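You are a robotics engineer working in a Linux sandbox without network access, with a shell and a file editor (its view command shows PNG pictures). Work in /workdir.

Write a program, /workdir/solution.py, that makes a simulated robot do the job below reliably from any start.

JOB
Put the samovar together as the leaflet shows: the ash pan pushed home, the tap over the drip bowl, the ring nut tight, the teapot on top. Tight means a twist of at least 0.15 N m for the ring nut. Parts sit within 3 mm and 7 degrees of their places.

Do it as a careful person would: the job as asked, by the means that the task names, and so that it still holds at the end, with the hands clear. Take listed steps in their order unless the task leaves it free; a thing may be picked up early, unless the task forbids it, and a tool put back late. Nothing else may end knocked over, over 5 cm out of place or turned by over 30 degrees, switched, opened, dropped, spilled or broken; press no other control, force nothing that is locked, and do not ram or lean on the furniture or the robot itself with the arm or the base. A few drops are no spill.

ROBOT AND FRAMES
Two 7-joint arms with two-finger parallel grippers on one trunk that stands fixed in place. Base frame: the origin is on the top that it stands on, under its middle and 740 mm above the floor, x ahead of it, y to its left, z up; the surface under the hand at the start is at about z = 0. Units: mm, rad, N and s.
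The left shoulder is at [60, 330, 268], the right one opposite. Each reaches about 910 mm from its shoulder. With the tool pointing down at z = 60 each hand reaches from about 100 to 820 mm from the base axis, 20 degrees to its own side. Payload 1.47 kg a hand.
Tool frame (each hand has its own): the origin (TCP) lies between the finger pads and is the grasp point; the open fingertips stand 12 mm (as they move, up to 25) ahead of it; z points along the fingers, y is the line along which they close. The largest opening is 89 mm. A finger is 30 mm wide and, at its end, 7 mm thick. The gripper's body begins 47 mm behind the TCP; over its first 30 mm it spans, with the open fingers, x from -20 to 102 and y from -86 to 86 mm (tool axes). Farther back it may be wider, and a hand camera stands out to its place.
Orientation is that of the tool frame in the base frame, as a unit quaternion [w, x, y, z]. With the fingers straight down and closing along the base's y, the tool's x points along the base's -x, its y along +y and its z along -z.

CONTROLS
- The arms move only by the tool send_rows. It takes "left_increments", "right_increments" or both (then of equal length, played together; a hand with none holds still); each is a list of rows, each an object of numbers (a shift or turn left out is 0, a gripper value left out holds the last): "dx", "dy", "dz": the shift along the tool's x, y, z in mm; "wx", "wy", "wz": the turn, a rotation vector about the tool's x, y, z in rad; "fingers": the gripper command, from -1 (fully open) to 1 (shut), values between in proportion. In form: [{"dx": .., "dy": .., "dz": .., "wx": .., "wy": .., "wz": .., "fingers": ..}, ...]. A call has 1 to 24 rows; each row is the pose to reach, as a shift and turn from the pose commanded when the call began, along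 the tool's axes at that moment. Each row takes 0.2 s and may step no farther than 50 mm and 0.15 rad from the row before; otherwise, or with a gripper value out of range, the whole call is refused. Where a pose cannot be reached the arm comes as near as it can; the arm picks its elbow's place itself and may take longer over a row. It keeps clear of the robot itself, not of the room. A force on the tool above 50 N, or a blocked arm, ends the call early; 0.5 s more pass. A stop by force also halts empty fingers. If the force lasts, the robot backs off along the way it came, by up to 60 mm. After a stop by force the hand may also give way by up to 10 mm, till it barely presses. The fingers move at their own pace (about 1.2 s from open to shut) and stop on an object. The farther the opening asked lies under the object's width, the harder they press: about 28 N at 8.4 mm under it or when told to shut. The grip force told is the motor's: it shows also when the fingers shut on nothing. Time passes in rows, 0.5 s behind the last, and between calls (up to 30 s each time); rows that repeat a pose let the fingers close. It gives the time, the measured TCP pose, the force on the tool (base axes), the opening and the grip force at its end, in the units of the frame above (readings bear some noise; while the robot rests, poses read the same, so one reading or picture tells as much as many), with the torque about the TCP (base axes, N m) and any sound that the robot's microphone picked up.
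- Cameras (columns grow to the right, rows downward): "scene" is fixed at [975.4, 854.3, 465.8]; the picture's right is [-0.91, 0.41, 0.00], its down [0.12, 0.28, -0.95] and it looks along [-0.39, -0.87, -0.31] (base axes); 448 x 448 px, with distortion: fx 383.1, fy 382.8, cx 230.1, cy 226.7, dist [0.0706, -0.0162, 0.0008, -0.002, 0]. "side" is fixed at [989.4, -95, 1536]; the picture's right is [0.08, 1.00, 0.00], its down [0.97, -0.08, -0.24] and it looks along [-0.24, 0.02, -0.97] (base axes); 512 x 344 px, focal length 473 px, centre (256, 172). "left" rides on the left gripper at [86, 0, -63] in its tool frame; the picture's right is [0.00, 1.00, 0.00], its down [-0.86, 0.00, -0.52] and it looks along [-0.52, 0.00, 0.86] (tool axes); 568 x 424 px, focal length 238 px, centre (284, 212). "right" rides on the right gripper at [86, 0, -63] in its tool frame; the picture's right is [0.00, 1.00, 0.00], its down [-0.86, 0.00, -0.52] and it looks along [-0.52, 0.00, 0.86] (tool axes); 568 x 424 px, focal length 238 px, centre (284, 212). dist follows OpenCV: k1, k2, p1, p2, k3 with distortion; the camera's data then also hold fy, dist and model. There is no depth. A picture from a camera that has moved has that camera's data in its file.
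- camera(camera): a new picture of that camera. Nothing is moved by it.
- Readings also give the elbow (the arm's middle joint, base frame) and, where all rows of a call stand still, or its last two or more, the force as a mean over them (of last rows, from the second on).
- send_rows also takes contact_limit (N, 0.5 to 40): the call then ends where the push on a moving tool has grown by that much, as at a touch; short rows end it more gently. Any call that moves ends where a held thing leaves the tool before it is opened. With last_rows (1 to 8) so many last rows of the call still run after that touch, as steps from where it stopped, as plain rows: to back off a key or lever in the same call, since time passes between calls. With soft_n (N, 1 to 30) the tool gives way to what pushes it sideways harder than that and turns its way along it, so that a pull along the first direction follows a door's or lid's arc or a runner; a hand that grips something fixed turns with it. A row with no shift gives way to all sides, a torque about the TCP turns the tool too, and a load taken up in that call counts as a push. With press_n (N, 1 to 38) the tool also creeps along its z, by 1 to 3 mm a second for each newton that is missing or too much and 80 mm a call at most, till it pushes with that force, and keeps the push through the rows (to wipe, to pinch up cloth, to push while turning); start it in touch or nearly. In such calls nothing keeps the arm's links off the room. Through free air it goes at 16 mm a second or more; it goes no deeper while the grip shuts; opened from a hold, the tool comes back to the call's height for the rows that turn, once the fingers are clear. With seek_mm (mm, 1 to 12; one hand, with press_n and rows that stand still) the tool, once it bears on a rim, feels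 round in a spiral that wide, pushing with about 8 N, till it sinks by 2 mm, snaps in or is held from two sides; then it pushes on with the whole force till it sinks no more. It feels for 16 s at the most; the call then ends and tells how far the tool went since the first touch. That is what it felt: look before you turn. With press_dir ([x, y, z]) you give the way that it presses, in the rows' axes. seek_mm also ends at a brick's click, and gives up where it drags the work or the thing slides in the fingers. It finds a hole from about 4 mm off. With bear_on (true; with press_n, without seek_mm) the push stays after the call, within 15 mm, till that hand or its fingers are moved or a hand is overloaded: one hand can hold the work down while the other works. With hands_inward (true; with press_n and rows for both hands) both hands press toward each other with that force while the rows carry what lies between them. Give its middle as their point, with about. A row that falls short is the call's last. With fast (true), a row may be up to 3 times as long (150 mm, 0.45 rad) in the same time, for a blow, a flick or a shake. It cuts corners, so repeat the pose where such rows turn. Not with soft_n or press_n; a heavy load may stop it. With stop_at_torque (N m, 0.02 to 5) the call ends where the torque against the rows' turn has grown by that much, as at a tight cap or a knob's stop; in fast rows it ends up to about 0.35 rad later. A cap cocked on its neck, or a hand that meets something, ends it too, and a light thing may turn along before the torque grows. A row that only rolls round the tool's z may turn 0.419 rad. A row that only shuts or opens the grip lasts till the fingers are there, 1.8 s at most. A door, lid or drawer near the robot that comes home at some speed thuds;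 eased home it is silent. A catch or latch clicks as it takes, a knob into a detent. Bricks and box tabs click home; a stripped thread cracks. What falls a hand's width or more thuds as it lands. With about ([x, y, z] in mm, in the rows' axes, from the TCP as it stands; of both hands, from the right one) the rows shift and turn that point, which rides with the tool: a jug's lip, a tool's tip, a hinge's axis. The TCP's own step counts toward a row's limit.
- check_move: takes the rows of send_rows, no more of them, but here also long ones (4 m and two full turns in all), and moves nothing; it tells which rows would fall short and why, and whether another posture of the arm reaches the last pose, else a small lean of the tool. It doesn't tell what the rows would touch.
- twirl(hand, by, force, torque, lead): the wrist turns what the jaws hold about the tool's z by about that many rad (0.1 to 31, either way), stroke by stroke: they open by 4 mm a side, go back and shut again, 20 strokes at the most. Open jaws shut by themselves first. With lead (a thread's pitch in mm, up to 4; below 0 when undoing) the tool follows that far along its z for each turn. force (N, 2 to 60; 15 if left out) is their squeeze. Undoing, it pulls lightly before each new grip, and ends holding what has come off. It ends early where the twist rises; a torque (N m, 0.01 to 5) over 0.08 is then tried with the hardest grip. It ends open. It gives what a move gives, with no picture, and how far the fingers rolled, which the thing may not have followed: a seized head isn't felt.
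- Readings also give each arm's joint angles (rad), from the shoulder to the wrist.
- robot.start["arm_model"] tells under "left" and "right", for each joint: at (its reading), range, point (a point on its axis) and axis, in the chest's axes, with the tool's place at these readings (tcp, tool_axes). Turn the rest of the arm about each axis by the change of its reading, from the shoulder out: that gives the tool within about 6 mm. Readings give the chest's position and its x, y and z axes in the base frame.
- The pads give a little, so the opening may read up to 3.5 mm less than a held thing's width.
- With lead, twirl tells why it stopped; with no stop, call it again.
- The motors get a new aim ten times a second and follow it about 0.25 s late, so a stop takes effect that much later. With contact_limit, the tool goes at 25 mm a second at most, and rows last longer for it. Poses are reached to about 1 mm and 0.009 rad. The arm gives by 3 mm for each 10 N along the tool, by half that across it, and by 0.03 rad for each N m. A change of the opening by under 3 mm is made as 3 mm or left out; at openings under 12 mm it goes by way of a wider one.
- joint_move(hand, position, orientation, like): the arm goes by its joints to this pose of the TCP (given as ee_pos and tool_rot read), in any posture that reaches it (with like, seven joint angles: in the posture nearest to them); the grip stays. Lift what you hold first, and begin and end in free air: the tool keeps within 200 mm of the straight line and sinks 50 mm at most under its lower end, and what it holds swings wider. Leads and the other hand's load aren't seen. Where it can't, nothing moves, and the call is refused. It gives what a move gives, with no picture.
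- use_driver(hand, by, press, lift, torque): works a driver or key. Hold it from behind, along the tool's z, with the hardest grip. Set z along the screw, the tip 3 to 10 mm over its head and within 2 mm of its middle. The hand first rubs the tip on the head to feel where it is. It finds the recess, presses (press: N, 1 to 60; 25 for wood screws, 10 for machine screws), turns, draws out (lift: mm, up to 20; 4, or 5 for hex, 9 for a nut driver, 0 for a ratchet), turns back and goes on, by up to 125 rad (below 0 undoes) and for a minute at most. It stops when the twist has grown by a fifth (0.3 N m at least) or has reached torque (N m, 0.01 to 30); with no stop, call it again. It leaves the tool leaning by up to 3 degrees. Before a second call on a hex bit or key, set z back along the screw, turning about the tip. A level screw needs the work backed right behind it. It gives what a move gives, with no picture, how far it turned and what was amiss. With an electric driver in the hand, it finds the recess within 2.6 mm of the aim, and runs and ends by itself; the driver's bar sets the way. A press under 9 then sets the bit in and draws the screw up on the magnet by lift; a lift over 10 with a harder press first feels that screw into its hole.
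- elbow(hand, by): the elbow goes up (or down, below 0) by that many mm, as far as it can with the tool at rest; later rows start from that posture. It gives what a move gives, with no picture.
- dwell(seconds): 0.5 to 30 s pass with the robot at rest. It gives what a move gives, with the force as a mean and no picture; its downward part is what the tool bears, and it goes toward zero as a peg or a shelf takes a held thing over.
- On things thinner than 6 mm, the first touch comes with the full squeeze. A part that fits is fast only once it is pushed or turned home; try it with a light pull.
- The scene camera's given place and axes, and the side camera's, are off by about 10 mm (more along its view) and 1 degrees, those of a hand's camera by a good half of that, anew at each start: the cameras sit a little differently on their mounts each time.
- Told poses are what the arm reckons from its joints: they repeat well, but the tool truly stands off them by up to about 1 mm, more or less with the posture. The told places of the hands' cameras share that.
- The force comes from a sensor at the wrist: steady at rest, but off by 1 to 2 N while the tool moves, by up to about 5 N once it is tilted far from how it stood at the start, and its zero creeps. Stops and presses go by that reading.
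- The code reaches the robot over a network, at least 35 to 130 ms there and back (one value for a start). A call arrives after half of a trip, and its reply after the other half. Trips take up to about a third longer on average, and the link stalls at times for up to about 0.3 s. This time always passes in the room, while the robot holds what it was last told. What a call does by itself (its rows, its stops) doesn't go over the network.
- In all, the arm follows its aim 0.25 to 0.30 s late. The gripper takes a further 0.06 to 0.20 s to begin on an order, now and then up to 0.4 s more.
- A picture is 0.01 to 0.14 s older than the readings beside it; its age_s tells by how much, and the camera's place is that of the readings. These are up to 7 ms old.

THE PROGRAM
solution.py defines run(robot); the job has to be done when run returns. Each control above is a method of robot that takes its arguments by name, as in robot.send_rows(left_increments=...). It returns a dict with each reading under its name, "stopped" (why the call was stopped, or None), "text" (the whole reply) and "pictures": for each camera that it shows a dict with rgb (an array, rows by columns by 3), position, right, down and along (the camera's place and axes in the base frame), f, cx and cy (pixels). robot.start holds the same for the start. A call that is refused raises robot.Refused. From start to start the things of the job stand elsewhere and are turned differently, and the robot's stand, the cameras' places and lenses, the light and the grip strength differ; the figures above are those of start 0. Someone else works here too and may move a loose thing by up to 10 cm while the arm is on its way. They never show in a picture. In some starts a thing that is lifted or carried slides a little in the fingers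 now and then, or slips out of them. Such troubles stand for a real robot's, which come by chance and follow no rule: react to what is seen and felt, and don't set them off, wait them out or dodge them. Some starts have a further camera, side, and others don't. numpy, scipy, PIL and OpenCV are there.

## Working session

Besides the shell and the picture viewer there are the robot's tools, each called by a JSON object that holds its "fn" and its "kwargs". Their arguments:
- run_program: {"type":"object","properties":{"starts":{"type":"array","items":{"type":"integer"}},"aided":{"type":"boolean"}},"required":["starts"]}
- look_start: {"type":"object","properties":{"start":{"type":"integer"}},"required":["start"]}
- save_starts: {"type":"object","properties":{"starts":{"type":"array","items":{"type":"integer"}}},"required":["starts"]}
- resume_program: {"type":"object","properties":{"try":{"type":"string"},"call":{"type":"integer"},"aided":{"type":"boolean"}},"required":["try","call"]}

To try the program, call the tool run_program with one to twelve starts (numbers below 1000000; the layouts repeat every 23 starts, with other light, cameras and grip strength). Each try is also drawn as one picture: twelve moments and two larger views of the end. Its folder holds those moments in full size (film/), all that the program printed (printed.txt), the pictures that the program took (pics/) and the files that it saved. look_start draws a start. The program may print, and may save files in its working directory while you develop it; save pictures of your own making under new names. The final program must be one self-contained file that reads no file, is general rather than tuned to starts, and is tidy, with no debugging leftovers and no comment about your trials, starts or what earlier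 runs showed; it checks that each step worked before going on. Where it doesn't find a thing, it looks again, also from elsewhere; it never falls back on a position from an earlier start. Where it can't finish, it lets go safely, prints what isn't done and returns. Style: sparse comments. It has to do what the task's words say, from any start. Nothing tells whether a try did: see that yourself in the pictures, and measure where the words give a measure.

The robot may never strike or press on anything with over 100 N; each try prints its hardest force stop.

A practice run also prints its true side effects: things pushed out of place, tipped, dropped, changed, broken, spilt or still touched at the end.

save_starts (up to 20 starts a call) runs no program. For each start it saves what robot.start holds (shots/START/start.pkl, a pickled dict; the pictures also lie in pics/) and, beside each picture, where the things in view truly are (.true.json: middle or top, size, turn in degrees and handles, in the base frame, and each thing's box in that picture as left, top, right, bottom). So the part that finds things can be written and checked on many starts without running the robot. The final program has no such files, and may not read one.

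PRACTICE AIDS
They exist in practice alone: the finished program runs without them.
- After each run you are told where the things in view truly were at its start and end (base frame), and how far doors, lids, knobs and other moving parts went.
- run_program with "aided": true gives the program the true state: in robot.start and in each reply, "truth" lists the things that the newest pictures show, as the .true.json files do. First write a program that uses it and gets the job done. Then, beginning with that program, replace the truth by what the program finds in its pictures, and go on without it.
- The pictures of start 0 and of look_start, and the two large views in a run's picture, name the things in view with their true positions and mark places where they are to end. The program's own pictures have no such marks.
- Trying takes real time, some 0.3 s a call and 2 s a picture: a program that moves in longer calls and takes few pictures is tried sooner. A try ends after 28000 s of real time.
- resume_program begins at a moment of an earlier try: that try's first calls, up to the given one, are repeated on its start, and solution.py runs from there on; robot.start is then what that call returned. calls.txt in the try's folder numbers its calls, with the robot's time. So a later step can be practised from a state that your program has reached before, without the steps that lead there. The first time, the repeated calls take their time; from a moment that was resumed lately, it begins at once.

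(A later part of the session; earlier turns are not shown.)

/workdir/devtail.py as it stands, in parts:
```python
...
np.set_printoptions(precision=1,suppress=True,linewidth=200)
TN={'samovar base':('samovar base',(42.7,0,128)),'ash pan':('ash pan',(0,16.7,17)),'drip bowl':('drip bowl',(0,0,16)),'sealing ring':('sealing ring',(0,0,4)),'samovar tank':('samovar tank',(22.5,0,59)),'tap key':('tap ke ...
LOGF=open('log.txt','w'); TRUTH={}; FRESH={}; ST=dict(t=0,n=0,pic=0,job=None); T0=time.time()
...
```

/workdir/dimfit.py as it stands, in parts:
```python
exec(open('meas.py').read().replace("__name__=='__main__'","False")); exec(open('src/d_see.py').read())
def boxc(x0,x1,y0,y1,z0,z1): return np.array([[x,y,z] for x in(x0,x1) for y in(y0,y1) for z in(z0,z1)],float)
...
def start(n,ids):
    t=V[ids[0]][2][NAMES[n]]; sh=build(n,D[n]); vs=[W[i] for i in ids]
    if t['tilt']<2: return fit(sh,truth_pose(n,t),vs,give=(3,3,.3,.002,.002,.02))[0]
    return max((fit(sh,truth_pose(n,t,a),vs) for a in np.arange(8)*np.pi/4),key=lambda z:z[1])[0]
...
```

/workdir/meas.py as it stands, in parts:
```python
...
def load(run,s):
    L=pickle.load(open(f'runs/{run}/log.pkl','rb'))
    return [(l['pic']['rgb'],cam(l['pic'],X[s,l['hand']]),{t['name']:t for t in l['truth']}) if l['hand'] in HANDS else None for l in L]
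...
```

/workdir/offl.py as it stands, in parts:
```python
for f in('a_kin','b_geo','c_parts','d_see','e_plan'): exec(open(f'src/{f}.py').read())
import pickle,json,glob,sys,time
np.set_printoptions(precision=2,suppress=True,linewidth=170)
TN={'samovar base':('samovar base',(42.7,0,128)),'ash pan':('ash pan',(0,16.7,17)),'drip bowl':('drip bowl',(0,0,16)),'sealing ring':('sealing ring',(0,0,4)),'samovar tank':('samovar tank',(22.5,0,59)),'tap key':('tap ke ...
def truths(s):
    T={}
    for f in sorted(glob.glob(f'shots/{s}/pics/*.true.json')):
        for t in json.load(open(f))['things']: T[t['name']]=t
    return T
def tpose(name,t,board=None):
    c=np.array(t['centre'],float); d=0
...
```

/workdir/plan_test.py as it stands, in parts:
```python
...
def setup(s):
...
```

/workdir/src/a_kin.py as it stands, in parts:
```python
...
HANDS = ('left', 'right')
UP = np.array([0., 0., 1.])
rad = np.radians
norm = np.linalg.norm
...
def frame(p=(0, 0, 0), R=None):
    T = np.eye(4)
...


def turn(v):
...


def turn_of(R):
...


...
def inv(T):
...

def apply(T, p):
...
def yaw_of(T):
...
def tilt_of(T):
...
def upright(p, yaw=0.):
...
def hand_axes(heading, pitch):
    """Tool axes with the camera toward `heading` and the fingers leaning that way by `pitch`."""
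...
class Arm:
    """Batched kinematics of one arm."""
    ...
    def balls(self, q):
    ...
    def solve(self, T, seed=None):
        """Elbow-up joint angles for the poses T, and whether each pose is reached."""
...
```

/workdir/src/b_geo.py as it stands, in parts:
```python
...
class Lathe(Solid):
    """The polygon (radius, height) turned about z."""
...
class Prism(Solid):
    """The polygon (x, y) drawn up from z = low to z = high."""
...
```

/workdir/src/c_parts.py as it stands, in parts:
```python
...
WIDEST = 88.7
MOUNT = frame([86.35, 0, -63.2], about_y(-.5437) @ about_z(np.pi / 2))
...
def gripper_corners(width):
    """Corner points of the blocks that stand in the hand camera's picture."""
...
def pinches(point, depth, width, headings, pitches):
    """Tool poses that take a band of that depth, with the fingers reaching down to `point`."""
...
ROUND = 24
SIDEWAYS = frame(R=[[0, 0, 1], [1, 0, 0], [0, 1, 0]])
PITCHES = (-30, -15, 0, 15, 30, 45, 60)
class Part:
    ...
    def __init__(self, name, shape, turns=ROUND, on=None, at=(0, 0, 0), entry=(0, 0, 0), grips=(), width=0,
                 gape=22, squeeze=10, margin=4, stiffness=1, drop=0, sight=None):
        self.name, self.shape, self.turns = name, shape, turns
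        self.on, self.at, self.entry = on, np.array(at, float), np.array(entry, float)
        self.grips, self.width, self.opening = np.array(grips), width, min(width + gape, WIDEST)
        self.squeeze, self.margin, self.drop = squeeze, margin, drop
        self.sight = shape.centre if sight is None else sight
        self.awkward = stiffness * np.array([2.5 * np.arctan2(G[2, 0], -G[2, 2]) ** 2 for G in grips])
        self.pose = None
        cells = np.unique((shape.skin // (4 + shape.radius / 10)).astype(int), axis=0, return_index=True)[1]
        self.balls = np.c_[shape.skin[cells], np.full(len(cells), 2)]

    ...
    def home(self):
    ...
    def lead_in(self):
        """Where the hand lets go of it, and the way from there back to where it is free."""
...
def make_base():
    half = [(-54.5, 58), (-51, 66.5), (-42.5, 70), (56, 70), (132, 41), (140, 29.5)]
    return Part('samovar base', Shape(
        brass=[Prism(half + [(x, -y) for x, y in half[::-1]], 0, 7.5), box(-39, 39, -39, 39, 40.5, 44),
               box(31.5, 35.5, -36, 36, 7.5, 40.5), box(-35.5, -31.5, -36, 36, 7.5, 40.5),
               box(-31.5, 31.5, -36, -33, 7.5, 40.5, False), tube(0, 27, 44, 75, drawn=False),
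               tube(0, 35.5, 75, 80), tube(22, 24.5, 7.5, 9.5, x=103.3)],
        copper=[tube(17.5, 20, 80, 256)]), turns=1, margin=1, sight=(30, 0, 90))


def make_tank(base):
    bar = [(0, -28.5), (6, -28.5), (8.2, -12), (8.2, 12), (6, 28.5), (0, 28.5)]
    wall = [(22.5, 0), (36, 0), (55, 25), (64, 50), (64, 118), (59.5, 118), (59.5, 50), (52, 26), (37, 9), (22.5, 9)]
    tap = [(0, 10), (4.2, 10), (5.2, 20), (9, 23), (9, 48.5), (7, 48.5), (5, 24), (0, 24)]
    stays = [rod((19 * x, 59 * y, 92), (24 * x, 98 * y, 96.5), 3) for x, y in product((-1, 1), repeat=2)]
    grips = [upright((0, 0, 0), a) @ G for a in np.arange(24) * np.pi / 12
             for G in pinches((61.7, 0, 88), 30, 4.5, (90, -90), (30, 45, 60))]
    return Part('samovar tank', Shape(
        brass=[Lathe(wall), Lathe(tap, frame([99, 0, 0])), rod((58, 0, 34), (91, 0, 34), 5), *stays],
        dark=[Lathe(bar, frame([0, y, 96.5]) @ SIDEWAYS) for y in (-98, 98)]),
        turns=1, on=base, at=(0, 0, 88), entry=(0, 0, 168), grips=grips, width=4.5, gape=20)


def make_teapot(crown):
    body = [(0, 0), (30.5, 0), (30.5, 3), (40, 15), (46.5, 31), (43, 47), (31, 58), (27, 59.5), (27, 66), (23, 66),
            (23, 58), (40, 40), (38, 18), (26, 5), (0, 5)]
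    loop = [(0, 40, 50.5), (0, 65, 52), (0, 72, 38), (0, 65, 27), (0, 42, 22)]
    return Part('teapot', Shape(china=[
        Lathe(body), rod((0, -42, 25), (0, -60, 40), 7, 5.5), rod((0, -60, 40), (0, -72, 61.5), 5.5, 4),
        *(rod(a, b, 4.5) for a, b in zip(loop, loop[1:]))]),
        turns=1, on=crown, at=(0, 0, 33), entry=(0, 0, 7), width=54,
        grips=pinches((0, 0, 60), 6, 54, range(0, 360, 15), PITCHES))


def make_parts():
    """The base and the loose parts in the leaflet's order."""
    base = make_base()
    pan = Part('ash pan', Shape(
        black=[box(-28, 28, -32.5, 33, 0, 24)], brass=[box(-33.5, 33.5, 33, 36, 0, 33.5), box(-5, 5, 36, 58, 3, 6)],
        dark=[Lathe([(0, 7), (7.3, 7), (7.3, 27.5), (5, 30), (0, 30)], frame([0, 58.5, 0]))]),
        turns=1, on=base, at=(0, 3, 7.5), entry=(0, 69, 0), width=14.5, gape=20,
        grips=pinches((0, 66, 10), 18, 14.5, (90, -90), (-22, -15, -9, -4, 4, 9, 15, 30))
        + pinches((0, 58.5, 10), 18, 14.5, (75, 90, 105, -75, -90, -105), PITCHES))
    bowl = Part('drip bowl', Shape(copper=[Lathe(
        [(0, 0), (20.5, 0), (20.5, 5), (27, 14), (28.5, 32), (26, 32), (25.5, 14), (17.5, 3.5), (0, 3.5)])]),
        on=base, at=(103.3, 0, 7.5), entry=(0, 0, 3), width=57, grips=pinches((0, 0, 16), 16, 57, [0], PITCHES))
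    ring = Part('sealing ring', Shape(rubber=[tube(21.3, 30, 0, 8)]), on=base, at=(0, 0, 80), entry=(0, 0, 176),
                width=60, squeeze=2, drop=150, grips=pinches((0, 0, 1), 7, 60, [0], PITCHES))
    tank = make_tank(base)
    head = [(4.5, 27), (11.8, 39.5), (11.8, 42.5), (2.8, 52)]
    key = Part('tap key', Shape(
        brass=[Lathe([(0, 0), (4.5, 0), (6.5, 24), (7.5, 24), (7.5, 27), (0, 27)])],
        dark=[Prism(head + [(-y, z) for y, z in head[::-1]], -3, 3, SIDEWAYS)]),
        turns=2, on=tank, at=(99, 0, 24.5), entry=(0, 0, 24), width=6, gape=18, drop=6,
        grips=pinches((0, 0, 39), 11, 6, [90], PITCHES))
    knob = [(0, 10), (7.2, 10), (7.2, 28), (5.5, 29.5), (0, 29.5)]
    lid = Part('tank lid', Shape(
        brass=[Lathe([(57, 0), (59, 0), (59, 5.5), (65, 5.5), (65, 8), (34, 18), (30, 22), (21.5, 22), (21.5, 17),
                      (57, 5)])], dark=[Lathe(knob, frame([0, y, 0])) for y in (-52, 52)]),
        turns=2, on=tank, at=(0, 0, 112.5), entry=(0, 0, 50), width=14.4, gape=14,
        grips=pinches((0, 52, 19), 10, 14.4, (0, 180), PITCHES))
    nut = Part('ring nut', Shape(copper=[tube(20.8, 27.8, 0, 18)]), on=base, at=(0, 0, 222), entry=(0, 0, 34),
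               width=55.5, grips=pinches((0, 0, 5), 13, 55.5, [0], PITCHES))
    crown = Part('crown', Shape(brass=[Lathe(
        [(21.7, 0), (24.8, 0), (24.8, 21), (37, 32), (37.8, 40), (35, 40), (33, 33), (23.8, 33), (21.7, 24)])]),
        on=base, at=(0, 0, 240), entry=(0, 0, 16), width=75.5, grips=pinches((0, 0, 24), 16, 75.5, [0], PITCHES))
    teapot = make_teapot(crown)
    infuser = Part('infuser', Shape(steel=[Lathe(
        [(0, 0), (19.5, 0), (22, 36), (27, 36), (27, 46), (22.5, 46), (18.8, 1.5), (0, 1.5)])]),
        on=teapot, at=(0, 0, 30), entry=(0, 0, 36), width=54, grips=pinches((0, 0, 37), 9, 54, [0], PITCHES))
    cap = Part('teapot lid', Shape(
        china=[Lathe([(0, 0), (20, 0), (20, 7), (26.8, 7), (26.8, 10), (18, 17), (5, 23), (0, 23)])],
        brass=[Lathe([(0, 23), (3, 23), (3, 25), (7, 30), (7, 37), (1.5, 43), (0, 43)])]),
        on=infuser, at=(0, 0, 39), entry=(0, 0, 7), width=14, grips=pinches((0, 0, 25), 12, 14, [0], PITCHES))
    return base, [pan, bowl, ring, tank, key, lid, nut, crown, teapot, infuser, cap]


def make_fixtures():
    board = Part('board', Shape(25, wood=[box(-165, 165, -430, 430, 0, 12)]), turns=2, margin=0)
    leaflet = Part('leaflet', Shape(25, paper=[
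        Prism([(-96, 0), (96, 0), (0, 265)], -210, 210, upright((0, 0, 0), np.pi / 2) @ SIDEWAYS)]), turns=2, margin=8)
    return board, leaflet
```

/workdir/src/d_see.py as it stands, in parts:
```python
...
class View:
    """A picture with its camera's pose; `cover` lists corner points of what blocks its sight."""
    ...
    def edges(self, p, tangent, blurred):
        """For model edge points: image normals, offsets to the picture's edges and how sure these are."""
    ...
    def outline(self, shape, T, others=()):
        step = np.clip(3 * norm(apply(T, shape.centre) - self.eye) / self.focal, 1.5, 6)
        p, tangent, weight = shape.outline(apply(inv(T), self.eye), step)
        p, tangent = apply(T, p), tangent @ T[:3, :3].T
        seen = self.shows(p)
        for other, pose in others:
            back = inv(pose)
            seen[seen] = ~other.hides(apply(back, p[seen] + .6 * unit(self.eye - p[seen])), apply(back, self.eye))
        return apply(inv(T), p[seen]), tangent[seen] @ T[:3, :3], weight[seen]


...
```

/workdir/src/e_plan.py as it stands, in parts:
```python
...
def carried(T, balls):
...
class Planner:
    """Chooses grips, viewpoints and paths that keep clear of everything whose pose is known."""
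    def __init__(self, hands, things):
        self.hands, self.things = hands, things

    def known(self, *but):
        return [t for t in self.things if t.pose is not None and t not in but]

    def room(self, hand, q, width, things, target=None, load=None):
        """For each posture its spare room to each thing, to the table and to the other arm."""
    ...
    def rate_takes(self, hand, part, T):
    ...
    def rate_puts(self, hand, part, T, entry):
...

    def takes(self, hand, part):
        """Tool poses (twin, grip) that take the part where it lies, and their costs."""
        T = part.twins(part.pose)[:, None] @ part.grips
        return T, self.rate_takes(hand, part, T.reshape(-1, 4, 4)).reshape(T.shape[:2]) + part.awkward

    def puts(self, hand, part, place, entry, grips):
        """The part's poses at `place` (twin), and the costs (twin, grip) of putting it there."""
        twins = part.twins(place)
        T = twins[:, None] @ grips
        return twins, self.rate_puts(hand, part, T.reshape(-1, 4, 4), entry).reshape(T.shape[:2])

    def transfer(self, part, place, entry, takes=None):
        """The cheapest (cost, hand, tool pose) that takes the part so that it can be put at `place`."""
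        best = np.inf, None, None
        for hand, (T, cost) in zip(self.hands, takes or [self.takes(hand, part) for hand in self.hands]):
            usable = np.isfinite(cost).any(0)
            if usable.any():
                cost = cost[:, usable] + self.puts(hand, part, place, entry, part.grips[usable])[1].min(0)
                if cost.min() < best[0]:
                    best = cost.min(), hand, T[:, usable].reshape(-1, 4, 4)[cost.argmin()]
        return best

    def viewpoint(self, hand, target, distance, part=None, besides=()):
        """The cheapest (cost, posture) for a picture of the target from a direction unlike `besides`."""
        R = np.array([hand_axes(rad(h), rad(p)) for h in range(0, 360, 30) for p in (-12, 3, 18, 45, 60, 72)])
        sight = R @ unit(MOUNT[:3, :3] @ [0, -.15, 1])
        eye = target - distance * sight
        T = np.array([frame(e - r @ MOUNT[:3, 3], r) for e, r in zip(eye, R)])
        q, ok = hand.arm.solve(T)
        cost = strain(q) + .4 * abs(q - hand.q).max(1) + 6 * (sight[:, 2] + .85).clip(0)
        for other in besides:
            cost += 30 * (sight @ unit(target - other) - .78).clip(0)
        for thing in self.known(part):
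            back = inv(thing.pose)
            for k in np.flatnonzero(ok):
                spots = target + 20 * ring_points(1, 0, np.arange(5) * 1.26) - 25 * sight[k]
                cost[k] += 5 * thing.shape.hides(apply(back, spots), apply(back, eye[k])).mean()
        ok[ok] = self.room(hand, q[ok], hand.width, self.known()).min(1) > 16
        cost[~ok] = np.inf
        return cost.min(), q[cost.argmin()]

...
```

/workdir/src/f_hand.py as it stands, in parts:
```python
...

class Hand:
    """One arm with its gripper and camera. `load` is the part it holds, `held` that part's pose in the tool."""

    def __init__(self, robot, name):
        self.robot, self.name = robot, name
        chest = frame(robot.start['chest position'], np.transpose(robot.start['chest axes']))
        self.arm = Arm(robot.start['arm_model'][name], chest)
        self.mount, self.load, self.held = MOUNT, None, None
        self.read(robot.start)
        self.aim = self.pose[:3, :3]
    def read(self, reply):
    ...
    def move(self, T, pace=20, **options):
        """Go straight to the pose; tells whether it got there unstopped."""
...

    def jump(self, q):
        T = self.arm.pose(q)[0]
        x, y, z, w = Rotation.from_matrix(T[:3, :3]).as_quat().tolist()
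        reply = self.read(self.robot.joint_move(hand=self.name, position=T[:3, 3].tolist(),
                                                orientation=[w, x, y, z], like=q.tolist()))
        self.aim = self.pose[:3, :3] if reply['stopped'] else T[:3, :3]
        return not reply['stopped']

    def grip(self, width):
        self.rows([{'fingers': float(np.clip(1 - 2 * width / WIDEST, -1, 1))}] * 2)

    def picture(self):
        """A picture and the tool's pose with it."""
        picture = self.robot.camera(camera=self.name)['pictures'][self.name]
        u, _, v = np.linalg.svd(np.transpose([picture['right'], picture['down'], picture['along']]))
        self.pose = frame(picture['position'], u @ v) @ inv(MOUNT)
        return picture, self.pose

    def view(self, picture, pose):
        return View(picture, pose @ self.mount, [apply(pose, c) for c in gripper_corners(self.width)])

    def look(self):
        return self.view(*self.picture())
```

```bash
cd /workdir; cat plan_test.py; head -c 3500 truth_all.txt; ls shots/0/pics runs/006_start13 | head -40; ls runs/006_start13/*.pkl | wc -l; cat shots/0/pics/000_scene.true.json | head -c 1500
```

```text
exec(open('offl.py').read().replace("__name__=='__main__'","False"))
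class H:
    def __init__(s,name,S):
        s.name=name; s.arm=Arm(S['arm_model'][name],frame(S['chest position'])); s.load=None; s.width=WIDEST
        s.pose=frame(s.arm.shoulder+[260,90*np.sign(s.arm.shoulder[1]),230],hand_axes(0,0)); s.q=s.arm.solve(s.pose)[0][0]
def setup(s):
    S=pickle.load(open(f'shots/{s}/start.pkl','rb')); T=truths(s)
    base,parts=make_parts(); board,leaflet=make_fixtures()
    d=T['turkish delight box']['centre']; board.pose=frame([d[0]+294,d[1]-285,0])
    for p in [base,leaflet]+parts:
        if TN[p.name][0] in T: p.pose=tpose(p.name,T[TN[p.name][0]],board.pose)
    if tilt_of(leaflet.pose)>.1: leaflet.pose=None
    hands=[H(h,S) for h in HANDS]; return Planner(hands,[board,leaflet,base]+parts),base,parts
if __name__=='__main__':
  for s in map(int,sys.argv[1:]):
    P,base,parts=setup(s); out=[]; t0=time.time(); base.margin=1
    for p in parts:
        if p.pose is None: out.append('?'); p.pose=p.home(); continue
        takes=[P.takes(h,p) for h in P.hands]
        place,entry=p.lead_in()
        c,h,T=P.transfer(p,place,entry,takes)
        if h is None: out.append(f"{p.name[-6:]}:RELAY({min(t[1].min() for t in takes):.0f})")
        else:
            G=inv(p.pose)@T; out.append(f"{p.name[-6:]}:{h.name[0]}{np.degrees(np.arctan2(G[2,0],-G[2,2])):.0f}/{c:.0f}")
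        p.pose=p.home(); p.margin=1
    print(s,' '.join(out),round(time.time()-t0),flush=True)
--- 0 ['scene', 'left', 'right', 'side']
  ash pan                [595.0, 86.0, 29.0] [99.0, 68.0, 34.0] 90.0 0 [12.0, 46.0] {}
  dried mint box         [280.0, 310.0, 9.0] [70.0, 45.0, 18.0] 175.0 0 [0.0, 18.0] {}
  drip bowl              [730.0, 218.0, 28.0] [58.0, 58.0, 32.0] -70.0 0 [12.0, 44.0] {}
  fruit leather pack     [155.0, 230.0, 9.0] [85.0, 48.0, 18.0] 172.0 0 [0.0, 18.0] {}
  ring nut               [756.0, -412.0, 18.0] [56.0, 56.0, 18.0] -93.0 19 [0.0, 36.0] {}
  samovar base           [592.0, -75.0, 140.0] [140.0, 195.0, 256.0] 90.0 0 [12.0, 268.0] {}
  samovar crown          [511.0, -458.0, 32.0] [76.0, 76.0, 40.0] 16.0 0 [12.0, 52.0] {}
  samovar leaflet        [284.0, -315.0, 133.0] [420.0, 193.0, 265.0] 95.0 0 [0.0, 265.0] {}
  samovar tank           [513.0, -290.0, 71.0] [214.0, 177.0, 118.0] 90.0 0 [12.0, 130.0] {}
  sealing ring           [747.0, -180.0, 16.0] [60.0, 60.0, 8.0] 61.0 24 [-4.0, 36.0] {}
  small teapot           [432.0, 124.0, 45.0] [152.0, 92.0, 66.0] -89.0 0 [12.0, 78.0] {}
  tank lid               [433.0, 291.0, 27.0] [130.0, 130.0, 30.0] 81.0 0 [12.0, 42.0] {}
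  tap key                [705.0, -465.0, 38.0] [25.0, 16.0, 52.0] -162.0 0 [12.0, 64.0] {}
  tea infuser            [735.0, 129.0, 35.0] [54.0, 54.0, 46.0] 125.0 0 [12.0, 58.0] {}
  teapot lid             [621.0, 184.0, 34.0] [54.0, 54.0, 43.0] -75.0 0 [12.0, 55.0] {}
  turkish delight box    [286.0, 210.0, 11.0] [100.0, 52.0, 22.0] -174.0 0 [0.0, 22.0] {}
--- 1 ['scene', 'left', 'right', 'side']
  ash pan                [727.0, 179.0, 29.0] [99.0, 68.0, 34.0] -56.0 0 [12.0, 46.0] {}
  dried mint box         [280.0, 260.0, 9.0] [70.0, 45.0, 18.0] 175.0 0 [0.0, 18.0] {}
  drip bowl              [757.0, -173.0, 24.0] [58.0, 58.0, 32.0] -94.0 29 [-5.0, 53.0] {}
  fruit leather pack     [155.0, 180.0, 9.0] [85.0, 48.0, 18.0] 172.0 0 [0.0, 18.0] {}
  ring nut               [663.0, -490.0, 21.0] [56.0, 56.0, 18.0] -52.0 0 [12.0, 30.0] {}
  samovar base           [593.0, -125.0, 140.0] [140.0, 195.0, 256.0] 90.0 0 [12.0, 268.0] {}
  samovar crown          [488.0, -528.0, 32.0] [76.0, 76.0, 40.0] 24.0 0 [12.0, 52.0] {}
  samovar leaflet        [259.0, -346.0, 133.0] [420.0, 193.0, 265.0] 85.0 0 [0.0, 265.0] {}
  samovar tank           [513.0, -340.0, 71.0] [214.0, 177.0, 118.0] 90.0 0 [12.0, 130.0] {}
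  sealing ring           [690.0, -260.0, 16.0] [60.0, 60.0, 8.0] 90.0 0 [12.0, 20.0] {}
  small teapot           [429.0, -27.0, 45.0] [152.0, 92.0, 66.0] -93.0 0 [12.0, 78.0] {}
  tank lid               [453.0, 240.0, 27.0] [130.0, 130.0, 30.0] -147.0 0 [12.0, 42.0] {}
  tap key                [662.0, -328.0, 38.0] [25.0, 16.0, 52.0] 8.0 0 [12.0, 64.0] {}
  tea infuser            [580.0, 34.0, 35.0] [54.0, 54.0, 46.0] 3.0 0 [12.0, 58.0] {}
  teapot lid             [661.0, 1.0, 34.0] [54.0, 54.0, 43.0] -17.0 0 [12.0, 55.0] {}
  turkish delight box    [286.0, 160.0, 11.0] [100.0, 52.0, 22.0] -174.0 0 [0.0, 22.0] {}
--- 2 ['scene', 'left', 'right', 'side']
  ash pan                [686.0, 110.0, 29.0] [99.0, 68.0, 34.0] -174.0 0 [12.0, 46.0] {}
  dried mint box         [330.0, 360.0, 9.0] [70.0, 45.0, 18.0] 175.0 0 [0.0, 18.0] {}
  drip bowl              [808.0, 73.0, 23.0] [58.0, 58.0, 32.0] 170.0 27 [-6.0, 52.0] {}
  fruit leather pack     [205.0, 280.0, 9.0] [85.0, 48.0, 18.0] 172.0 0 [0.0, 18.0] {}
  ring nut               [694.0, -345.0, 21.0] [56.0, 56.0, 18.0] -95.0 0 [12.0, 30.0] {}
  samovar base           [643.0, -25.0, 140.0] [140.0, 195.0, 25runs/006_start13:
calls.txt
film
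film.png
log.txt
pics
printed.txt
solution.py
view0.pkl
view1.pkl
view10.pkl
view11.pkl
view12.pkl
view13.pkl
view14.pkl
view15.pkl
view16.pkl
view17.pkl
view18.pkl
view19.pkl
view2.pkl
view20.pkl
view21.pkl
view22.pkl
view23.pkl
view24.pkl
view25.pkl
view26.pkl
view27.pkl
view28.pkl
view29.pkl
view3.pkl
view30.pkl
view31.pkl
view32.pkl
view33.pkl
view34.pkl
view35.pkl
view36.pkl
view37.pkl
39
{"time_s": 0.0, "things": [{"name": "samovar base", "centre": [592.0, -75.0, 140.0], "size": [140.0, 195.0, 256.0], "yaw": 90.0, "tilt": 0, "foot_top_z": [12.0, 268.0], "box": [184, 177, 261, 282]}, {"name": "ash pan", "centre": [595.0, 86.0, 29.0], "size": [99.0, 68.0, 34.0], "yaw": 90.0, "tilt": 0, "foot_top_z": [12.0, 46.0], "box": [226, 276, 261, 303]}, {"name": "drip bowl", "centre": [730.0, 218.0, 28.0], "size": [58.0, 58.0, 32.0], "yaw": -70.0, "tilt": 0, "foot_top_z": [12.0, 44.0], "box": [198, 316, 228, 344]}, {"name": "sealing ring", "centre": [747.0, -180.0, 16.0], "size": [60.0, 60.0, 8.0], "yaw": 61.0, "tilt": 24, "foot_top_z": [-4.0, 36.0], "box": [147, 257, 167, 273]}, {"name": "samovar tank", "centre": [513.0, -290.0, 71.0], "size": [214.0, 177.0, 118.0], "yaw": 90.0, "tilt": 0, "foot_top_z": [12.0, 130.0], "box": [192, 203, 245, 244]}, {"name": "tap key", "centre": [705.0, -465.0, 38.0], "size": [25.0, 16.0, 52.0], "yaw": -162.0, "tilt": 0, "foot_top_z": [12.0, 64.0], "box": [145, 220, 152, 235]}, {"name": "tank lid", "centre": [433.0, 291.0, 27.0], "size": [130.0, 130.0, 30.0], "yaw": 81.0, "tilt": 0, "foot_top_z": [12.0, 42.0], "box": [324, 298, 390, 340]}, {"name": "samovar crown", "centre": [511.0, -458.0, 32.0], "size": [76.0, 76.0, 40.0], "yaw": 16.0, "tilt": 0, "foot_top_z": [12.0, 52.0], "box": [191, 215, 204, 230]}, {"name": "small teapot", "centre": [432.0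, 124.0, 45.0], "size": [152.0, 92.0, 66.0], "yaw": -89.0, "tilt": 0, "foot_top_z": [12.0, 78.0
```

View /workdir/start0/pics/000_side.png

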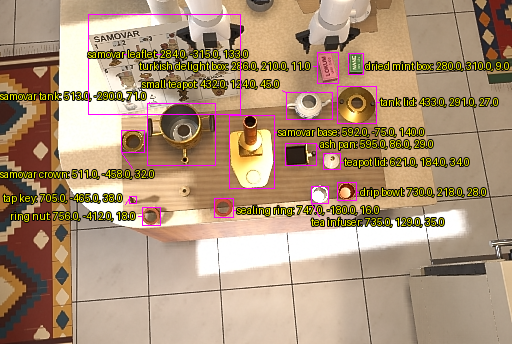

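View /workdir/start0/pics/000_scene.png

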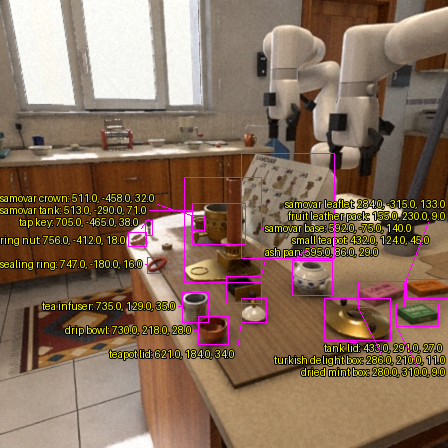

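```bash
cd /workdir; python3 - <<'E'
import re
s=open('src/c_parts.py').read()
s=s.replace("Prism([(-96, 0), (96, 0), (0, 265)], -210, 210, upright((0, 0, 0), np.pi / 2) @ SIDEWAYS)]), turns=2, margin=8)",
"Prism([(-96, 0), (96, 0), (49, 265)], -210, 210, upright((0, 0, 0), np.pi / 2) @ SIDEWAYS)]), turns=1, margin=8)")
s=s.replace("tap = [(0, 10), (4.2, 10), (5.2, 20), (9, 23), (9, 48.5), (7, 48.5), (5, 24), (0, 24)]","tap = [(0, 10), (4.2, 10), (5.2, 20), (9.8, 23), (9.8, 48.5), (7, 48.5), (7, 24), (0, 24)]")
s=s.replace("frame([99, 0, 0])","frame([100, 0, 0])").replace("at=(99, 0, 24.5)","at=(100, 0, 24.5)")
s=s.replace("grips=grips, width=4.5, gape=20)","grips=grips, width=9.5, gape=16)")
s=s.replace("Lathe([(0, 0), (4.5, 0), (6.5, 24), (7.5, 24), (7.5, 27), (0, 27)])","Lathe([(0, 0), (5, 0), (5.5, 24), (7.5, 24), (7.5, 27), (0, 27)])")
s=s.replace("(40, 15), (46.5, 31), (43, 47), (31, 58), (27, 59.5), (27, 66), (23, 66),\n            (23, 58), (40, 40), (38, 18), (26, 5), (0, 5)]","(40, 15), (46.5, 31), (41.5, 50), (27.3, 63), (27.3, 66), (23, 66),\n            (23, 5), (0, 5)]")
s=s.replace("""entry=(0, 0, 7), width=54,
        grips=pinches((0, 0, 60), 6, 54, range(0, 360, 15), PITCHES))""","""entry=(0, 0, 7), width=9, gape=20,
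        grips=pinches((0, 66, 25), 30, 9, (90, -90), PITCHES))""")
s=s.replace("at=(0, 0, 30), entry=(0, 0, 36)","at=(0, 0, 30.5), entry=(0, 0, 36)").replace("at=(0, 0, 39), entry","at=(0, 0, 39.5), entry")
s=s.replace("at=(0, 3, 7.5)","at=(0, 3.3, 7.5)")
open('src/c_parts.py','w').write(s)
E
sed -i 's/(22.5,0,59)/(23.5,0,59)/' devtail.py offl.py
cat > t.py <<'E'
exec(open('plan_test.py').read().replace("__name__=='__main__'","False"))
P,base,parts=setup(4)
h=P.hands[1]
print(P.room(h,np.array([[-.57,1.02,.06,1.05,.61,1.54,-2.26]]),80,[P.things[1]]), h.arm.limits.T)
E
python3 t.py; export OMP_NUM_THREADS=1 OPENBLAS_NUM_THREADS=1
sed -i 's/squeeze=2, drop=150/squeeze=2, drop=110/' src/c_parts.py
(python3 plan_test.py 0 1 2 3 4 5 6 7 8 9 10 11 > o1.txt &  python3 plan_test.py 12 13 14 15 16 17 18 19 20 21 22 > o2.txt; wait); cat o1.txt o2.txt
```

```text
[[20.   20.    8.89]] [[-3.05 -2.02 -3.05 -0.05 -3.05 -1.66 -3.05]
 [ 3.05  2.06  3.05  3.16  3.05  3.11  3.05]]
0 sh pan:l-9/1 p bowl:l15/1 g ring:r30/2 r tank:r45/3 ap key:r0/1 nk lid:l-15/2 ng nut:r30/1 crown:r0/0 teapot:r-15/1 nfuser:l15/1 ot lid:r15/1 3
1 sh pan:RELAY(0) p bowl:r45/2 g ring:r0/1 r tank:r45/3 ap key:r0/1 nk lid:r-15/2 ng nut:r0/1 crown:r0/0 teapot:r-15/1 nfuser:r15/1 ot lid:l30/1 4
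2 sh pan:l-4/1 p bowl:l60/4 g ring:r0/1 r tank:r45/3 ap key:RELAY(inf) nk lid:l-15/2 ng nut:r0/1 crown:r15/0 teapot:l15/1 nfuser:l30/1 ot lid:l45/2 4
3 sh pan:l-4/1 p bowl:r-30/1 g ring:r0/1 r tank:r45/3 ap key:r-15/2 nk lid:l-15/2 ng nut:r0/1 crown:r0/0 teapot:r0/0 nfuser:r30/1 ot lid:l45/2 4
4 sh pan:l-4/1 p bowl:r-15/0 g ring:r0/1 r tank:r45/3 ap key:l15/1 nk lid:r15/2 ng nut:r0/1 crown:r0/0 teapot:r0/0 nfuser:l15/1 ot lid:l15/0 5
5 sh pan:l-4/1 p bowl:l45/2 g ring:r15/2 r tank:l45/3 ap key:l15/1 nk lid:l-15/2 ng nut:r15/1 crown:l15/0 teapot:l0/0 nfuser:l0/0 ot lid:l15/0 4
6 sh pan:l-4/1 p bowl:r15/1 g ring:r15/2 r tank:r45/3 ap key:r0/1 nk lid:r15/2 ng nut:r30/2 crown:r0/0 teapot:r0/0 nfuser:r0/1 ot lid:l30/1 4
7 sh pan:l-4/1 p bowl:l60/4 g ring:r30/2 r tank:r45/3 ap key:r-15/2 nk lid:l15/2 ng nut:r0/1 crown:r0/0 teapot:r0/0 nfuser:l30/1 ot lid:l30/1 4
8 sh pan:RELAY(1) p bowl:r-15/1 g ring:r0/1 r tank:r45/3 ap key:r0/1 nk lid:r15/2 ng nut:r0/1 crown:r0/0 teapot:r-15/1 nfuser:l30/1 ot lid:l30/1 4
9 sh pan:l-4/1 p bowl:r-15/1 g ring:r30/2 r tank:r45/3 ap key:r0/1 nk lid:r15/2 ng nut:r0/1 crown:r0/0 teapot:r0/0 nfuser:r30/1 ot lid:r15/0 4
10 sh pan:RELAY(1) p bowl:r-15/0 g ring:r15/2 r tank:r45/3 ap key:r0/1 nk lid:r15/2 ng nut:r0/1 crown:r0/0 teapot:r0/0 nfuser:r15/1 ot lid:r0/0 5
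11 sh pan:r-9/1 p bowl:l-30/1 g ring:r30/2 r tank:r45/3 ap key:r0/1 nk lid:r-15/2 ng nut:r0/1 crown:r-0/0 teapot:r-15/1 nfuser:r15/1 ot lid:r15/1 5
12 sh pan:l-4/1 p bowl:r-15/0 g ring:r0/1 r tank:r45/3 ap key:r0/1 nk lid:r-15/2 ng nut:r0/1 crown:r0/0 teapot:r0/0 nfuser:r15/1 ot lid:l30/1 5
13 sh pan:r-9/1 p bowl:r-15/1 g ring:r0/1 r tank:r45/3 ap key:r0/1 nk lid:r-15/2 ng nut:r0/1 crown:r0/0 teapot:r0/0 nfuser:r15/1 ot lid:l30/1 4
14 sh pan:RELAY(0) p bowl:l30/1 g ring:r0/1 r tank:r45/3 ap key:r0/1 nk lid:r15/2 ng nut:r0/1 crown:r-0/0 teapot:r0/0 nfuser:r15/1 ot lid:l30/1 4
15 sh pan:RELAY(0) p bowl:r15/1 g ring:r0/1 r tank:r45/3 ap key:r0/1 nk lid:r-15/2 ng nut:r0/1 crown:r0/0 teapot:r0/0 nfuser:r15/1 ot lid:l30/1 4
16 sh pan:RELAY(0) p bowl:l15/0 g ring:r0/1 r tank:r45/3 ap key:r0/1 nk lid:r15/2 ng nut:r0/1 crown:r0/0 teapot:r30/2 nfuser:l15/1 ot lid:l15/0 4
17 sh pan:RELAY(1) p bowl:l15/1 g ring:r0/1 r tank:r45/3 ap key:r0/1 nk lid:l-15/2 ng nut:r0/1 crown:r0/0 teapot:r15/1 nfuser:l30/1 ot lid:l30/1 3
18 sh pan:RELAY(0) p bowl:RELAY(0) g ring:r-15/2 r tank:r45/3 ap key:r0/1 nk lid:r0/2 ng nut:r15/1 crown:r15/1 teapot:r30/1 nfuser:r30/1 ot lid:r30/1 4
19 sh pan:RELAY(0) p bowl:r0/0 g ring:r-15/2 r tank:r45/3 ap key:r0/1 nk lid:r15/2 ng nut:r0/1 crown:r-0/0 teapot:r0/0 nfuser:r0/1 ot lid:r15/0 5
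20 sh pan:RELAY(1) p bowl:l15/0 g ring:r30/3 r tank:r45/3 ap key:r15/1 nk lid:l-15/2 ng nut:r30/1 crown:r0/0 teapot:r0/0 nfuser:l15/1 ot lid:l15/0 4
21 sh pan:r-9/1 p bowl:l60/6 g ring:r15/2 r tank:r45/3 ap key:RELAY(inf) nk lid:r15/2 ng nut:r0/1 crown:r0/0 teapot:r15/1 nfuser:r30/1 ot lid:l45/2 4
22 sh pan:r-15/1 p bowl:l-30/2 g ring:r0/1 r tank:r45/3 ap key:r0/1 nk lid:r-15/2 ng nut:r0/1 crown:r0/0 teapot:r0/0 nfuser:r15/1 ot lid:l45/2 4
```

```bash
cd /workdir; grep -n -i -B3 -A2 "block" runs/006_start4/log.txt | cut -c1-330 | head -30; grep -i -n "block" runs/006_start4/calls.txt | head; head -c 900 runs/006_start4/calls.txt; cat runs/006_start4/printed.txt | tail -20
```

```text
178-216s#146 mount ring nut (real 581 cpu 13)
179-216s#146 inspect ring nut right (real 582 cpu 13)
180-218s#147    r joint   at [ 634.  -445.4  114.4] F [0.1 0.2 0.4] w 24.1 0.0  qerr 0.00 
181:221s#149    r joint   at [ 648.1 -500.6   78.2] F [ 0.2  0.6 -0.2] w 24.1 0.0  qerr 0.08 stopped (right hand): the arm was blocked (upper arm on something outside); the commanded pose is now the measured one
182-221s#149 SETBACK inspect the arm was stopped on its way
183-221s#149 mount crown (real 596 cpu 13)
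1 3.0 s joint_move
2 3.0 s camera
3 6.2 s joint_move
4 6.3 s camera
5 8.9 s joint_move
6 9.0 s camera
7 10.9 s joint_move
8 12.7 s joint_move
9 12.8 s camera
10 15.0 s joint_move
11 16.9 s joint_move
12 18.8 s send_rows
13 18.9 s camera
14 21.2 s send_rows
15 23.4 s send_rows
16 25.1 s send_rows
17 26.5 s send_rows
18 28.1 s send_rows
19 28.2 s camera
20 32.8 s joint_move
21 34.1 s joint_move
22 35.1 s send_rows
23 35.2 s camera
24 36.5 s send_rows
25 36.6 s camera
26 37.9 s send_rows
27 41.7 s send_rows
28 43.5 s send_rows
29 45.1 s send_rows
30 46.6 s send_rows
31 48.6 s joint_move
32 51.7 s joint_move
33 51.8 s camera
34 54.0 s joint_move
35 57.1 s joint_move
36 58.3 s joint_move
37 58.4 s camera
38 62.0 s joint_move
39 64.3 s joint_move
40 65.4 s joint_move
41 65.5 s camera
42 67.8 s joint_move
43 68.0 s camera
44 69.8 s joint_move
45 72.8 s joint_move
46 74.3 s send_rows
47 74.3 s csamovar tank the samovar tank slipped
tap key no grip for the tap key
ring nut the arm was stopped on its way
teapot the grip missed the teapot
```

```bash
cd /workdir; python3 - <<'E'
s=open('src/d_see.py').read()
a=s.index("        return apply(inv(T), p[seen]), tangent[seen] @ T[:3, :3], weight[seen]")
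s=s[:a]+'''        return p[seen], tangent[seen], weight[seen]


def fit(bodies, views, others, give, blurs=(3, 2, 1.3, .8), focus=None):
    """The rigid motion, expected within `give`, that lays (shape, pose) pairs on the edges seen; and the match."""
    pivot = apply(bodies[0][1], bodies[0][0].centre) if focus is None else focus
    M, stiff, match = np.eye(4), 1 / np.square(give), 0
    for blurred in blurs:
        moved, back = [(shape, M @ T) for shape, T in bodies], inv(M)
        outlines = [[np.concatenate(a) for a in zip(*(view.outline(*body, others + moved[:k] + moved[k + 1:])
                                                      for k, body in enumerate(moved)))] for view in views]
        for _ in range(4):
            centre, since = apply(M, pivot), M @ back
            H, b, found, total = np.diag(stiff), -stiff * np.r_[centre - pivot, turn_of(M[:3, :3])], 0, 5
            for view, (p, tangent, weight) in zip(views, outlines):
                if len(p):
                    p = apply(since, p)
                    if focus is not None:
                        weight = weight * 2 / (1 + (norm(p - centre, axis=1) / 35) ** 2)
                    n, offset, sure = view.edges(p, tangent @ since[:3, :3].T, blurred)
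                    c = apply(view.back, p)
                    g = np.c_[n, -(n * c[:, :2]).sum(1) / c[:, 2]] * view.focal / c[:, 2:] @ view.back[:3, :3]
                    J = np.c_[g, np.cross(p - centre, g)]
                    w = weight * sure / (2 * blurred ** 2 + 2)
                    H, b = H + J.T * w @ J, b + J.T @ (w * offset)
                    found, total = found + weight @ sure, total + weight.sum()
            step = 1.3 * np.linalg.solve(H, b)
            M, match = frame(centre + step[:3], turn(step[3:])) @ frame(-centre) @ M, found / total
    return M, match
'''
open('src/d_see.py','w').write(s)

s=open('src/c_parts.py').read()
s=s.replace("gape=22, squeeze=10, margin=4, stiffness=1, drop=0, sight=None):","gape=22, squeeze=10, margin=4, drop=0, play=(0,), sight=None):")
s=s.replace("self.squeeze, self.margin, self.drop = squeeze, margin, drop","self.squeeze, self.margin, self.drop, self.play = squeeze, margin, drop, rad(play)")
s=s.replace("self.awkward = stiffness * np.array(","self.awkward = np.array(")
s=s.replace("        self.pose = None\n","        self.pose, self.placed = None, False\n")
s=s.replace("width=6, gape=18, drop=6,\n        grips=pinches((0, 0, 39), 11, 6, [90], PITCHES))","width=6, gape=22, drop=6,\n        play=(0, -15, 15, -30, 30, -45, 45), grips=pinches((0, 0, 39), 11, 6, [90], PITCHES))")
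s=s.replace("turns=1, margin=1, sight=(30, 0, 90))","turns=1, margin=1, sight=(30, 0, 90), width=40,\n        grips=pinches((0, 0, 228), 28, 40, range(0, 360, 15), (0, 15, 30)))")
s=s.replace("turns=1, margin=8)","turns=1, margin=15)")
s=s.replace("drop=110","drop=85")
open('src/c_parts.py','w').write(s)

s=open('src/e_plan.py').read()
s=s.replace("""        self.hands, self.things = hands, things

    def known(self, *but):
        return [t for t in self.things if t.pose is not None and t not in but]
""","""        self.hands, self.things, self.ignored = hands, things, []

    def known(self, *but):
        return [t for t in self.things if t.pose is not None and t not in (*but, *self.ignored)]
""")
a=s.index("    def takes(self, hand, part):"); b=s.index("    def viewpoint(")
s=s[:a]+'''    def takes(self, hand, part):
        """Tool poses (turn, grip) that take the part where it lies, and their costs."""
        turned = np.concatenate([part.twins(part.pose @ upright((0, 0, 0), a)) for a in part.play])
        T = turned[:, None] @ part.grips
        cost = self.rate_takes(hand, part, T.reshape(-1, 4, 4)).reshape(T.shape[:2])
        return T, cost + part.awkward + 8 * abs(part.play).repeat(part.turns)[:, None]

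    def puts(self, hand, part, place, entry, grips):
        """The part's poses at `place` (twin), and the costs (twin, grip) of putting it there."""
        twins = part.twins(place)
        T = twins[:, None] @ grips
        return twins, self.rate_puts(hand, part, T.reshape(-1, 4, 4), entry).reshape(T.shape[:2])

    def can_take(self, part):
        return any(np.isfinite(self.takes(hand, part)[1]).any() for hand in self.hands)

    def can_put(self, part):
        return any(np.isfinite(self.puts(hand, part, *part.lead_in(), part.grips)[1]).any() for hand in self.hands)

    def transfer(self, part, place, entry, takes=None):
        """The best (hand, tool pose, grip) that takes the part so that it can be put at `place`, or None."""
        best, least = None, np.inf
        for hand, (T, cost) in zip(self.hands, takes or [self.takes(hand, part) for hand in self.hands]):
            usable = np.isfinite(cost).any(0)
            if usable.any():
                cost = cost[:, usable] + self.puts(hand, part, place, entry, part.grips[usable])[1].min(0)
                if cost.min() < least:
                    i, j = np.unravel_index(cost.argmin(), cost.shape)
                    best, least = (hand, T[:, usable][i, j], part.grips[usable][j]), cost.min()
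        return best

    def blockers(self, test, suspects):
        """The fewest and smallest suspects that have to go for the test to pass; None if that isn't enough."""
        self.ignored = sorted(suspects, key=lambda part: -part.shape.radius)
        found = None
        if test():
            for part in list(self.ignored):
                self.ignored.remove(part)
                if not test():
                    self.ignored.append(part)
            found = self.ignored
        self.ignored = []
        return found

    def free_spots(self, part, board, shunned):
        """Level poses on the board where the part would stand free, the likeliest first."""
        cell, corner = 4, board.shape.bounds[0, :2] - 120
        size = (-2 * corner / cell).astype(int)

        def cells(p):
            return tuple(np.moveaxis(((p[..., :2] - corner) / cell).astype(int).clip(0, size - 1), -1, 0))

        back, free = inv(board.pose), np.ones(size, np.uint8)
        for thing in self.known(part, board):
            cv2.fillConvexPoly(free, cv2.convexHull(np.int32(cells(apply(back @ thing.pose, thing.shape.skin))).T
                                                    [:, ::-1].copy()), 0)
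        space = cell * cv2.distanceTransform(free, cv2.DIST_L2, 5)
        (x, y, top), yaws = board.shape.bounds[1] - 3, np.arange(0, 360, 30 if part.turns < ROUND else 360)
        T = np.array([upright((a, b, top), rad(yaw)) for a in np.arange(-x, x, 20) for b in np.arange(-y, y, 20)
                      for yaw in yaws])
        foot = carried(T, part.balls[part.balls[:, 2] < 5])
        T = T[(abs(foot[..., :2]) < [x - 8, y - 8]).all((1, 2))]
        gap = space[cells(carried(T, part.balls))].min(1)
        T, gap = board.pose @ T[gap > 12], gap[gap > 12]
        p = T[:, :2, 3]
        cost = (150 / gap.clip(0, 50) + (200 - norm(p - shunned[:2], axis=1)).clip(0) / 25
                + (norm(p, axis=1) - 620).clip(0) / 40 + norm(p - part.pose[:2, 3], axis=1) / 200)
        while len(T):
            spot = T[cost.argmin()]
            yield spot
            unlike = (norm(T[:, :2, 3] - spot[:2, 3], axis=1) > 50) | (T[:, :2, 0] @ spot[:2, 0] < .8)
            T, cost = T[unlike], cost[unlike]

'''+s[b:]
open('src/e_plan.py','w').write(s)

s=open('src/f_hand.py').read()
a=s.index("    def jump(self, q):"); b=s.index("    def grip(self")
s=s[:a]+'''    def jump(self, q):
        """Go to the posture by a straight move of the joints; tells whether it got there unstopped."""
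        T = self.arm.pose(q)[0]
        x, y, z, w = Rotation.from_matrix(T[:3, :3]).as_quat().tolist()
        try:
            reply = self.read(self.robot.joint_move(hand=self.name, position=T[:3, 3].tolist(),
                                                    orientation=[w, x, y, z], like=q.tolist()))
        except self.robot.Refused:
            steps = np.linspace(self.q, q, int(4 * abs(q - self.q).max()) + 3)[1:]
            return all(self.move(step, 35) for step in self.arm.pose(steps))
        self.aim = self.pose[:3, :3] if reply['stopped'] else T[:3, :3]
        return not reply['stopped']

'''+s[b:]
a=s.index("    def picture(self):")
s=s[:a]+'''    def picture(self):
        picture = self.robot.camera(camera=self.name)['pictures'][self.name]
        self.pose = tool_pose(picture)
        return picture

    def view(self, picture):
        pose = tool_pose(picture)
        return View(picture, pose @ self.mount, [apply(pose, c) for c in gripper_corners(self.width)])

    def look(self):
        return self.view(self.picture())
'''
s=s.replace('''class Hand:
''','''def tool_pose(picture):
    u, _, v = np.linalg.svd(np.transpose([picture['right'], picture['down'], picture['along']]))
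    return frame(picture['position'], u @ v) @ inv(MOUNT)


class Hand:
''')
open('src/f_hand.py','w').write(s)
E
cat > plan_test.py <<'E'
exec(open('offl.py').read().replace("__name__=='__main__'","False"))
class H:
    def __init__(s,name,S):
        s.name=name; s.arm=Arm(S['arm_model'][name],frame(S['chest position'])); s.load=None; s.width=WIDEST
        s.pose=frame(s.arm.shoulder+[250,130*np.sign(s.arm.shoulder[1]),250],hand_axes(0,0)); s.q=s.arm.solve(s.pose)[0][0]
def setup(s):
    S=pickle.load(open(f'shots/{s}/start.pkl','rb')); T=truths(s)
    base,parts=make_parts(); board,leaflet=make_fixtures()
    d=T['turkish delight box']['centre']; board.pose=frame([d[0]+294,d[1]-285,0])
    for p in [base,leaflet]+parts:
        if TN[p.name][0] in T: p.pose=tpose(p.name,T[TN[p.name][0]],board.pose)
    if tilt_of(leaflet.pose)>.1: leaflet.pose=None
    hands=[H(h,S) for h in HANDS]; return Planner(hands,[board,leaflet,base]+parts),base,parts
def aside(P,p,wanted,base):
    takes=[P.takes(h,p) for h in P.hands]; old=p.pose
    for k,spot in zip(range(60),P.free_spots(p,P.things[0],base.pose[:3,3])):
        if P.transfer(p,spot,0*UP,takes):
            p.pose=spot
            if wanted(): return f'[{p.name[-6:]}->{spot[:2,3].round()},{np.degrees(yaw_of(spot)):.0f} k{k}]'
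            p.pose=old
    return None
if __name__=='__main__':
  for s in map(int,sys.argv[1:]):
    P,base,parts=setup(s); out=[]; t0=time.time()
    for p in parts:
        if p.pose is None: out.append('?'); p.pose=p.home(); continue
        for n in range(5):
            r=P.transfer(p,*p.lead_in())
            if r: break
            loose=[q for q in parts if not q.placed and q is not p and q.pose is not None]
            test=(lambda:P.can_put(p)) if not P.can_put(p) else (lambda:P.can_take(p)) if not P.can_take(p) else None
            if test is None: x=aside(P,p,lambda:P.transfer(p,*p.lead_in()),base)
            else:
                b=P.blockers(test,loose)
                def w(ign,t):
                    P.ignored=ign; r=t(); P.ignored=[]; return r
                if b: x=aside(P,b[0],lambda:w(b[1:],test),base)
                else: x=aside(P,base,lambda:w(loose,lambda:P.can_put(parts[0]) and P.can_put(parts[1])),base) if p is parts[0] else None
            out.append(x or 'STUCK')
            if not x: break
        if r and (p.name in('ash pan','sealing ring','tap key') ):
            G=r[2]; out.append(f"{p.name[-6:]}:{r[0].name[0]}{np.degrees(np.arctan2(G[2,0],-G[2,2])):.0f}")
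        if not r: out.append(p.name+' FAIL')
        p.pose=p.home(); p.margin=1; p.placed=True
    print(s,' '.join(out),round(time.time()-t0),flush=True)
E
export OMP_NUM_THREADS=1 OPENBLAS_NUM_THREADS=1
(python3 plan_test.py 0 1 2 3 4 5 6 7 8 9 10 11 > o1.txt 2>&1 &  python3 plan_test.py 12 13 14 15 16 17 18 19 20 21 22 > o2.txt 2>&1; wait); cat o1.txt o2.txt
```

```text
0 sh pan:l-9 g ring:r45 ap key:r0 3
1 [nfuser->[575.  85.],0 k0] [sh pan->[595. 205.],0 k0] sh pan:l-4 g ring:r45 ap key:r0 7
2 sh pan:l-4 g ring:r45 ap key:r30 4
3 sh pan:l-4 g ring:r45 ap key:r-15 4
4 sh pan:l-4 g ring:r45 ap key:l15 5
5 sh pan:l-4 g ring:r45 ap key:l15 4
6 sh pan:l-4 g ring:r45 ap key:r0 4
7 sh pan:l-4 g ring:r45 ap key:r-15 4
8 [teapot->[455.  65.],120 k0] sh pan:l-4 g ring:r45 ap key:r0 6
9 sh pan:l-4 g ring:r45 ap key:r0 5
10 [sh pan->[565.  15.],180 k0] sh pan:l-4 g ring:r45 ap key:r0 6
11 sh pan:r-9 g ring:l45 ap key:r0 5
12 sh pan:l-4 g ring:r45 ap key:r0 4
13 sh pan:r-9 g ring:r45 ap key:r0 4
14 [sh pan->[605.  95.],90 k0] sh pan:r-4 g ring:r45 ap key:r0 5
15 [teapot->[425.  15.],0 k0] sh pan:l-4 g ring:r45 ap key:r0 7
16 [teapot->[405.  95.],0 k0] sh pan:l-4 g ring:r45 ap key:r0 7
17 [sh pan->[615. 115.],0 k0] sh pan:l-4 g ring:r45 ap key:r0 5
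18 [r base->[ 575. -135.],-30 k0] [nfuser->[595. 145.],0 k0] sh pan:l-4 [p bowl->[615.  45.],0 k0] g ring:l45 ap key:r0 10
19 [r tank->[ 545. -445.],120 k15] sh pan:r-15 g ring:r45 ap key:r0 11
20 [teapot->[585. 215.],30 k4] sh pan:l-4 g ring:r45 ap key:r15 7
21 sh pan:r-9 g ring:r45 ap key:r-30 4
22 sh pan:r-15 g ring:r45 ap key:r15 4
```

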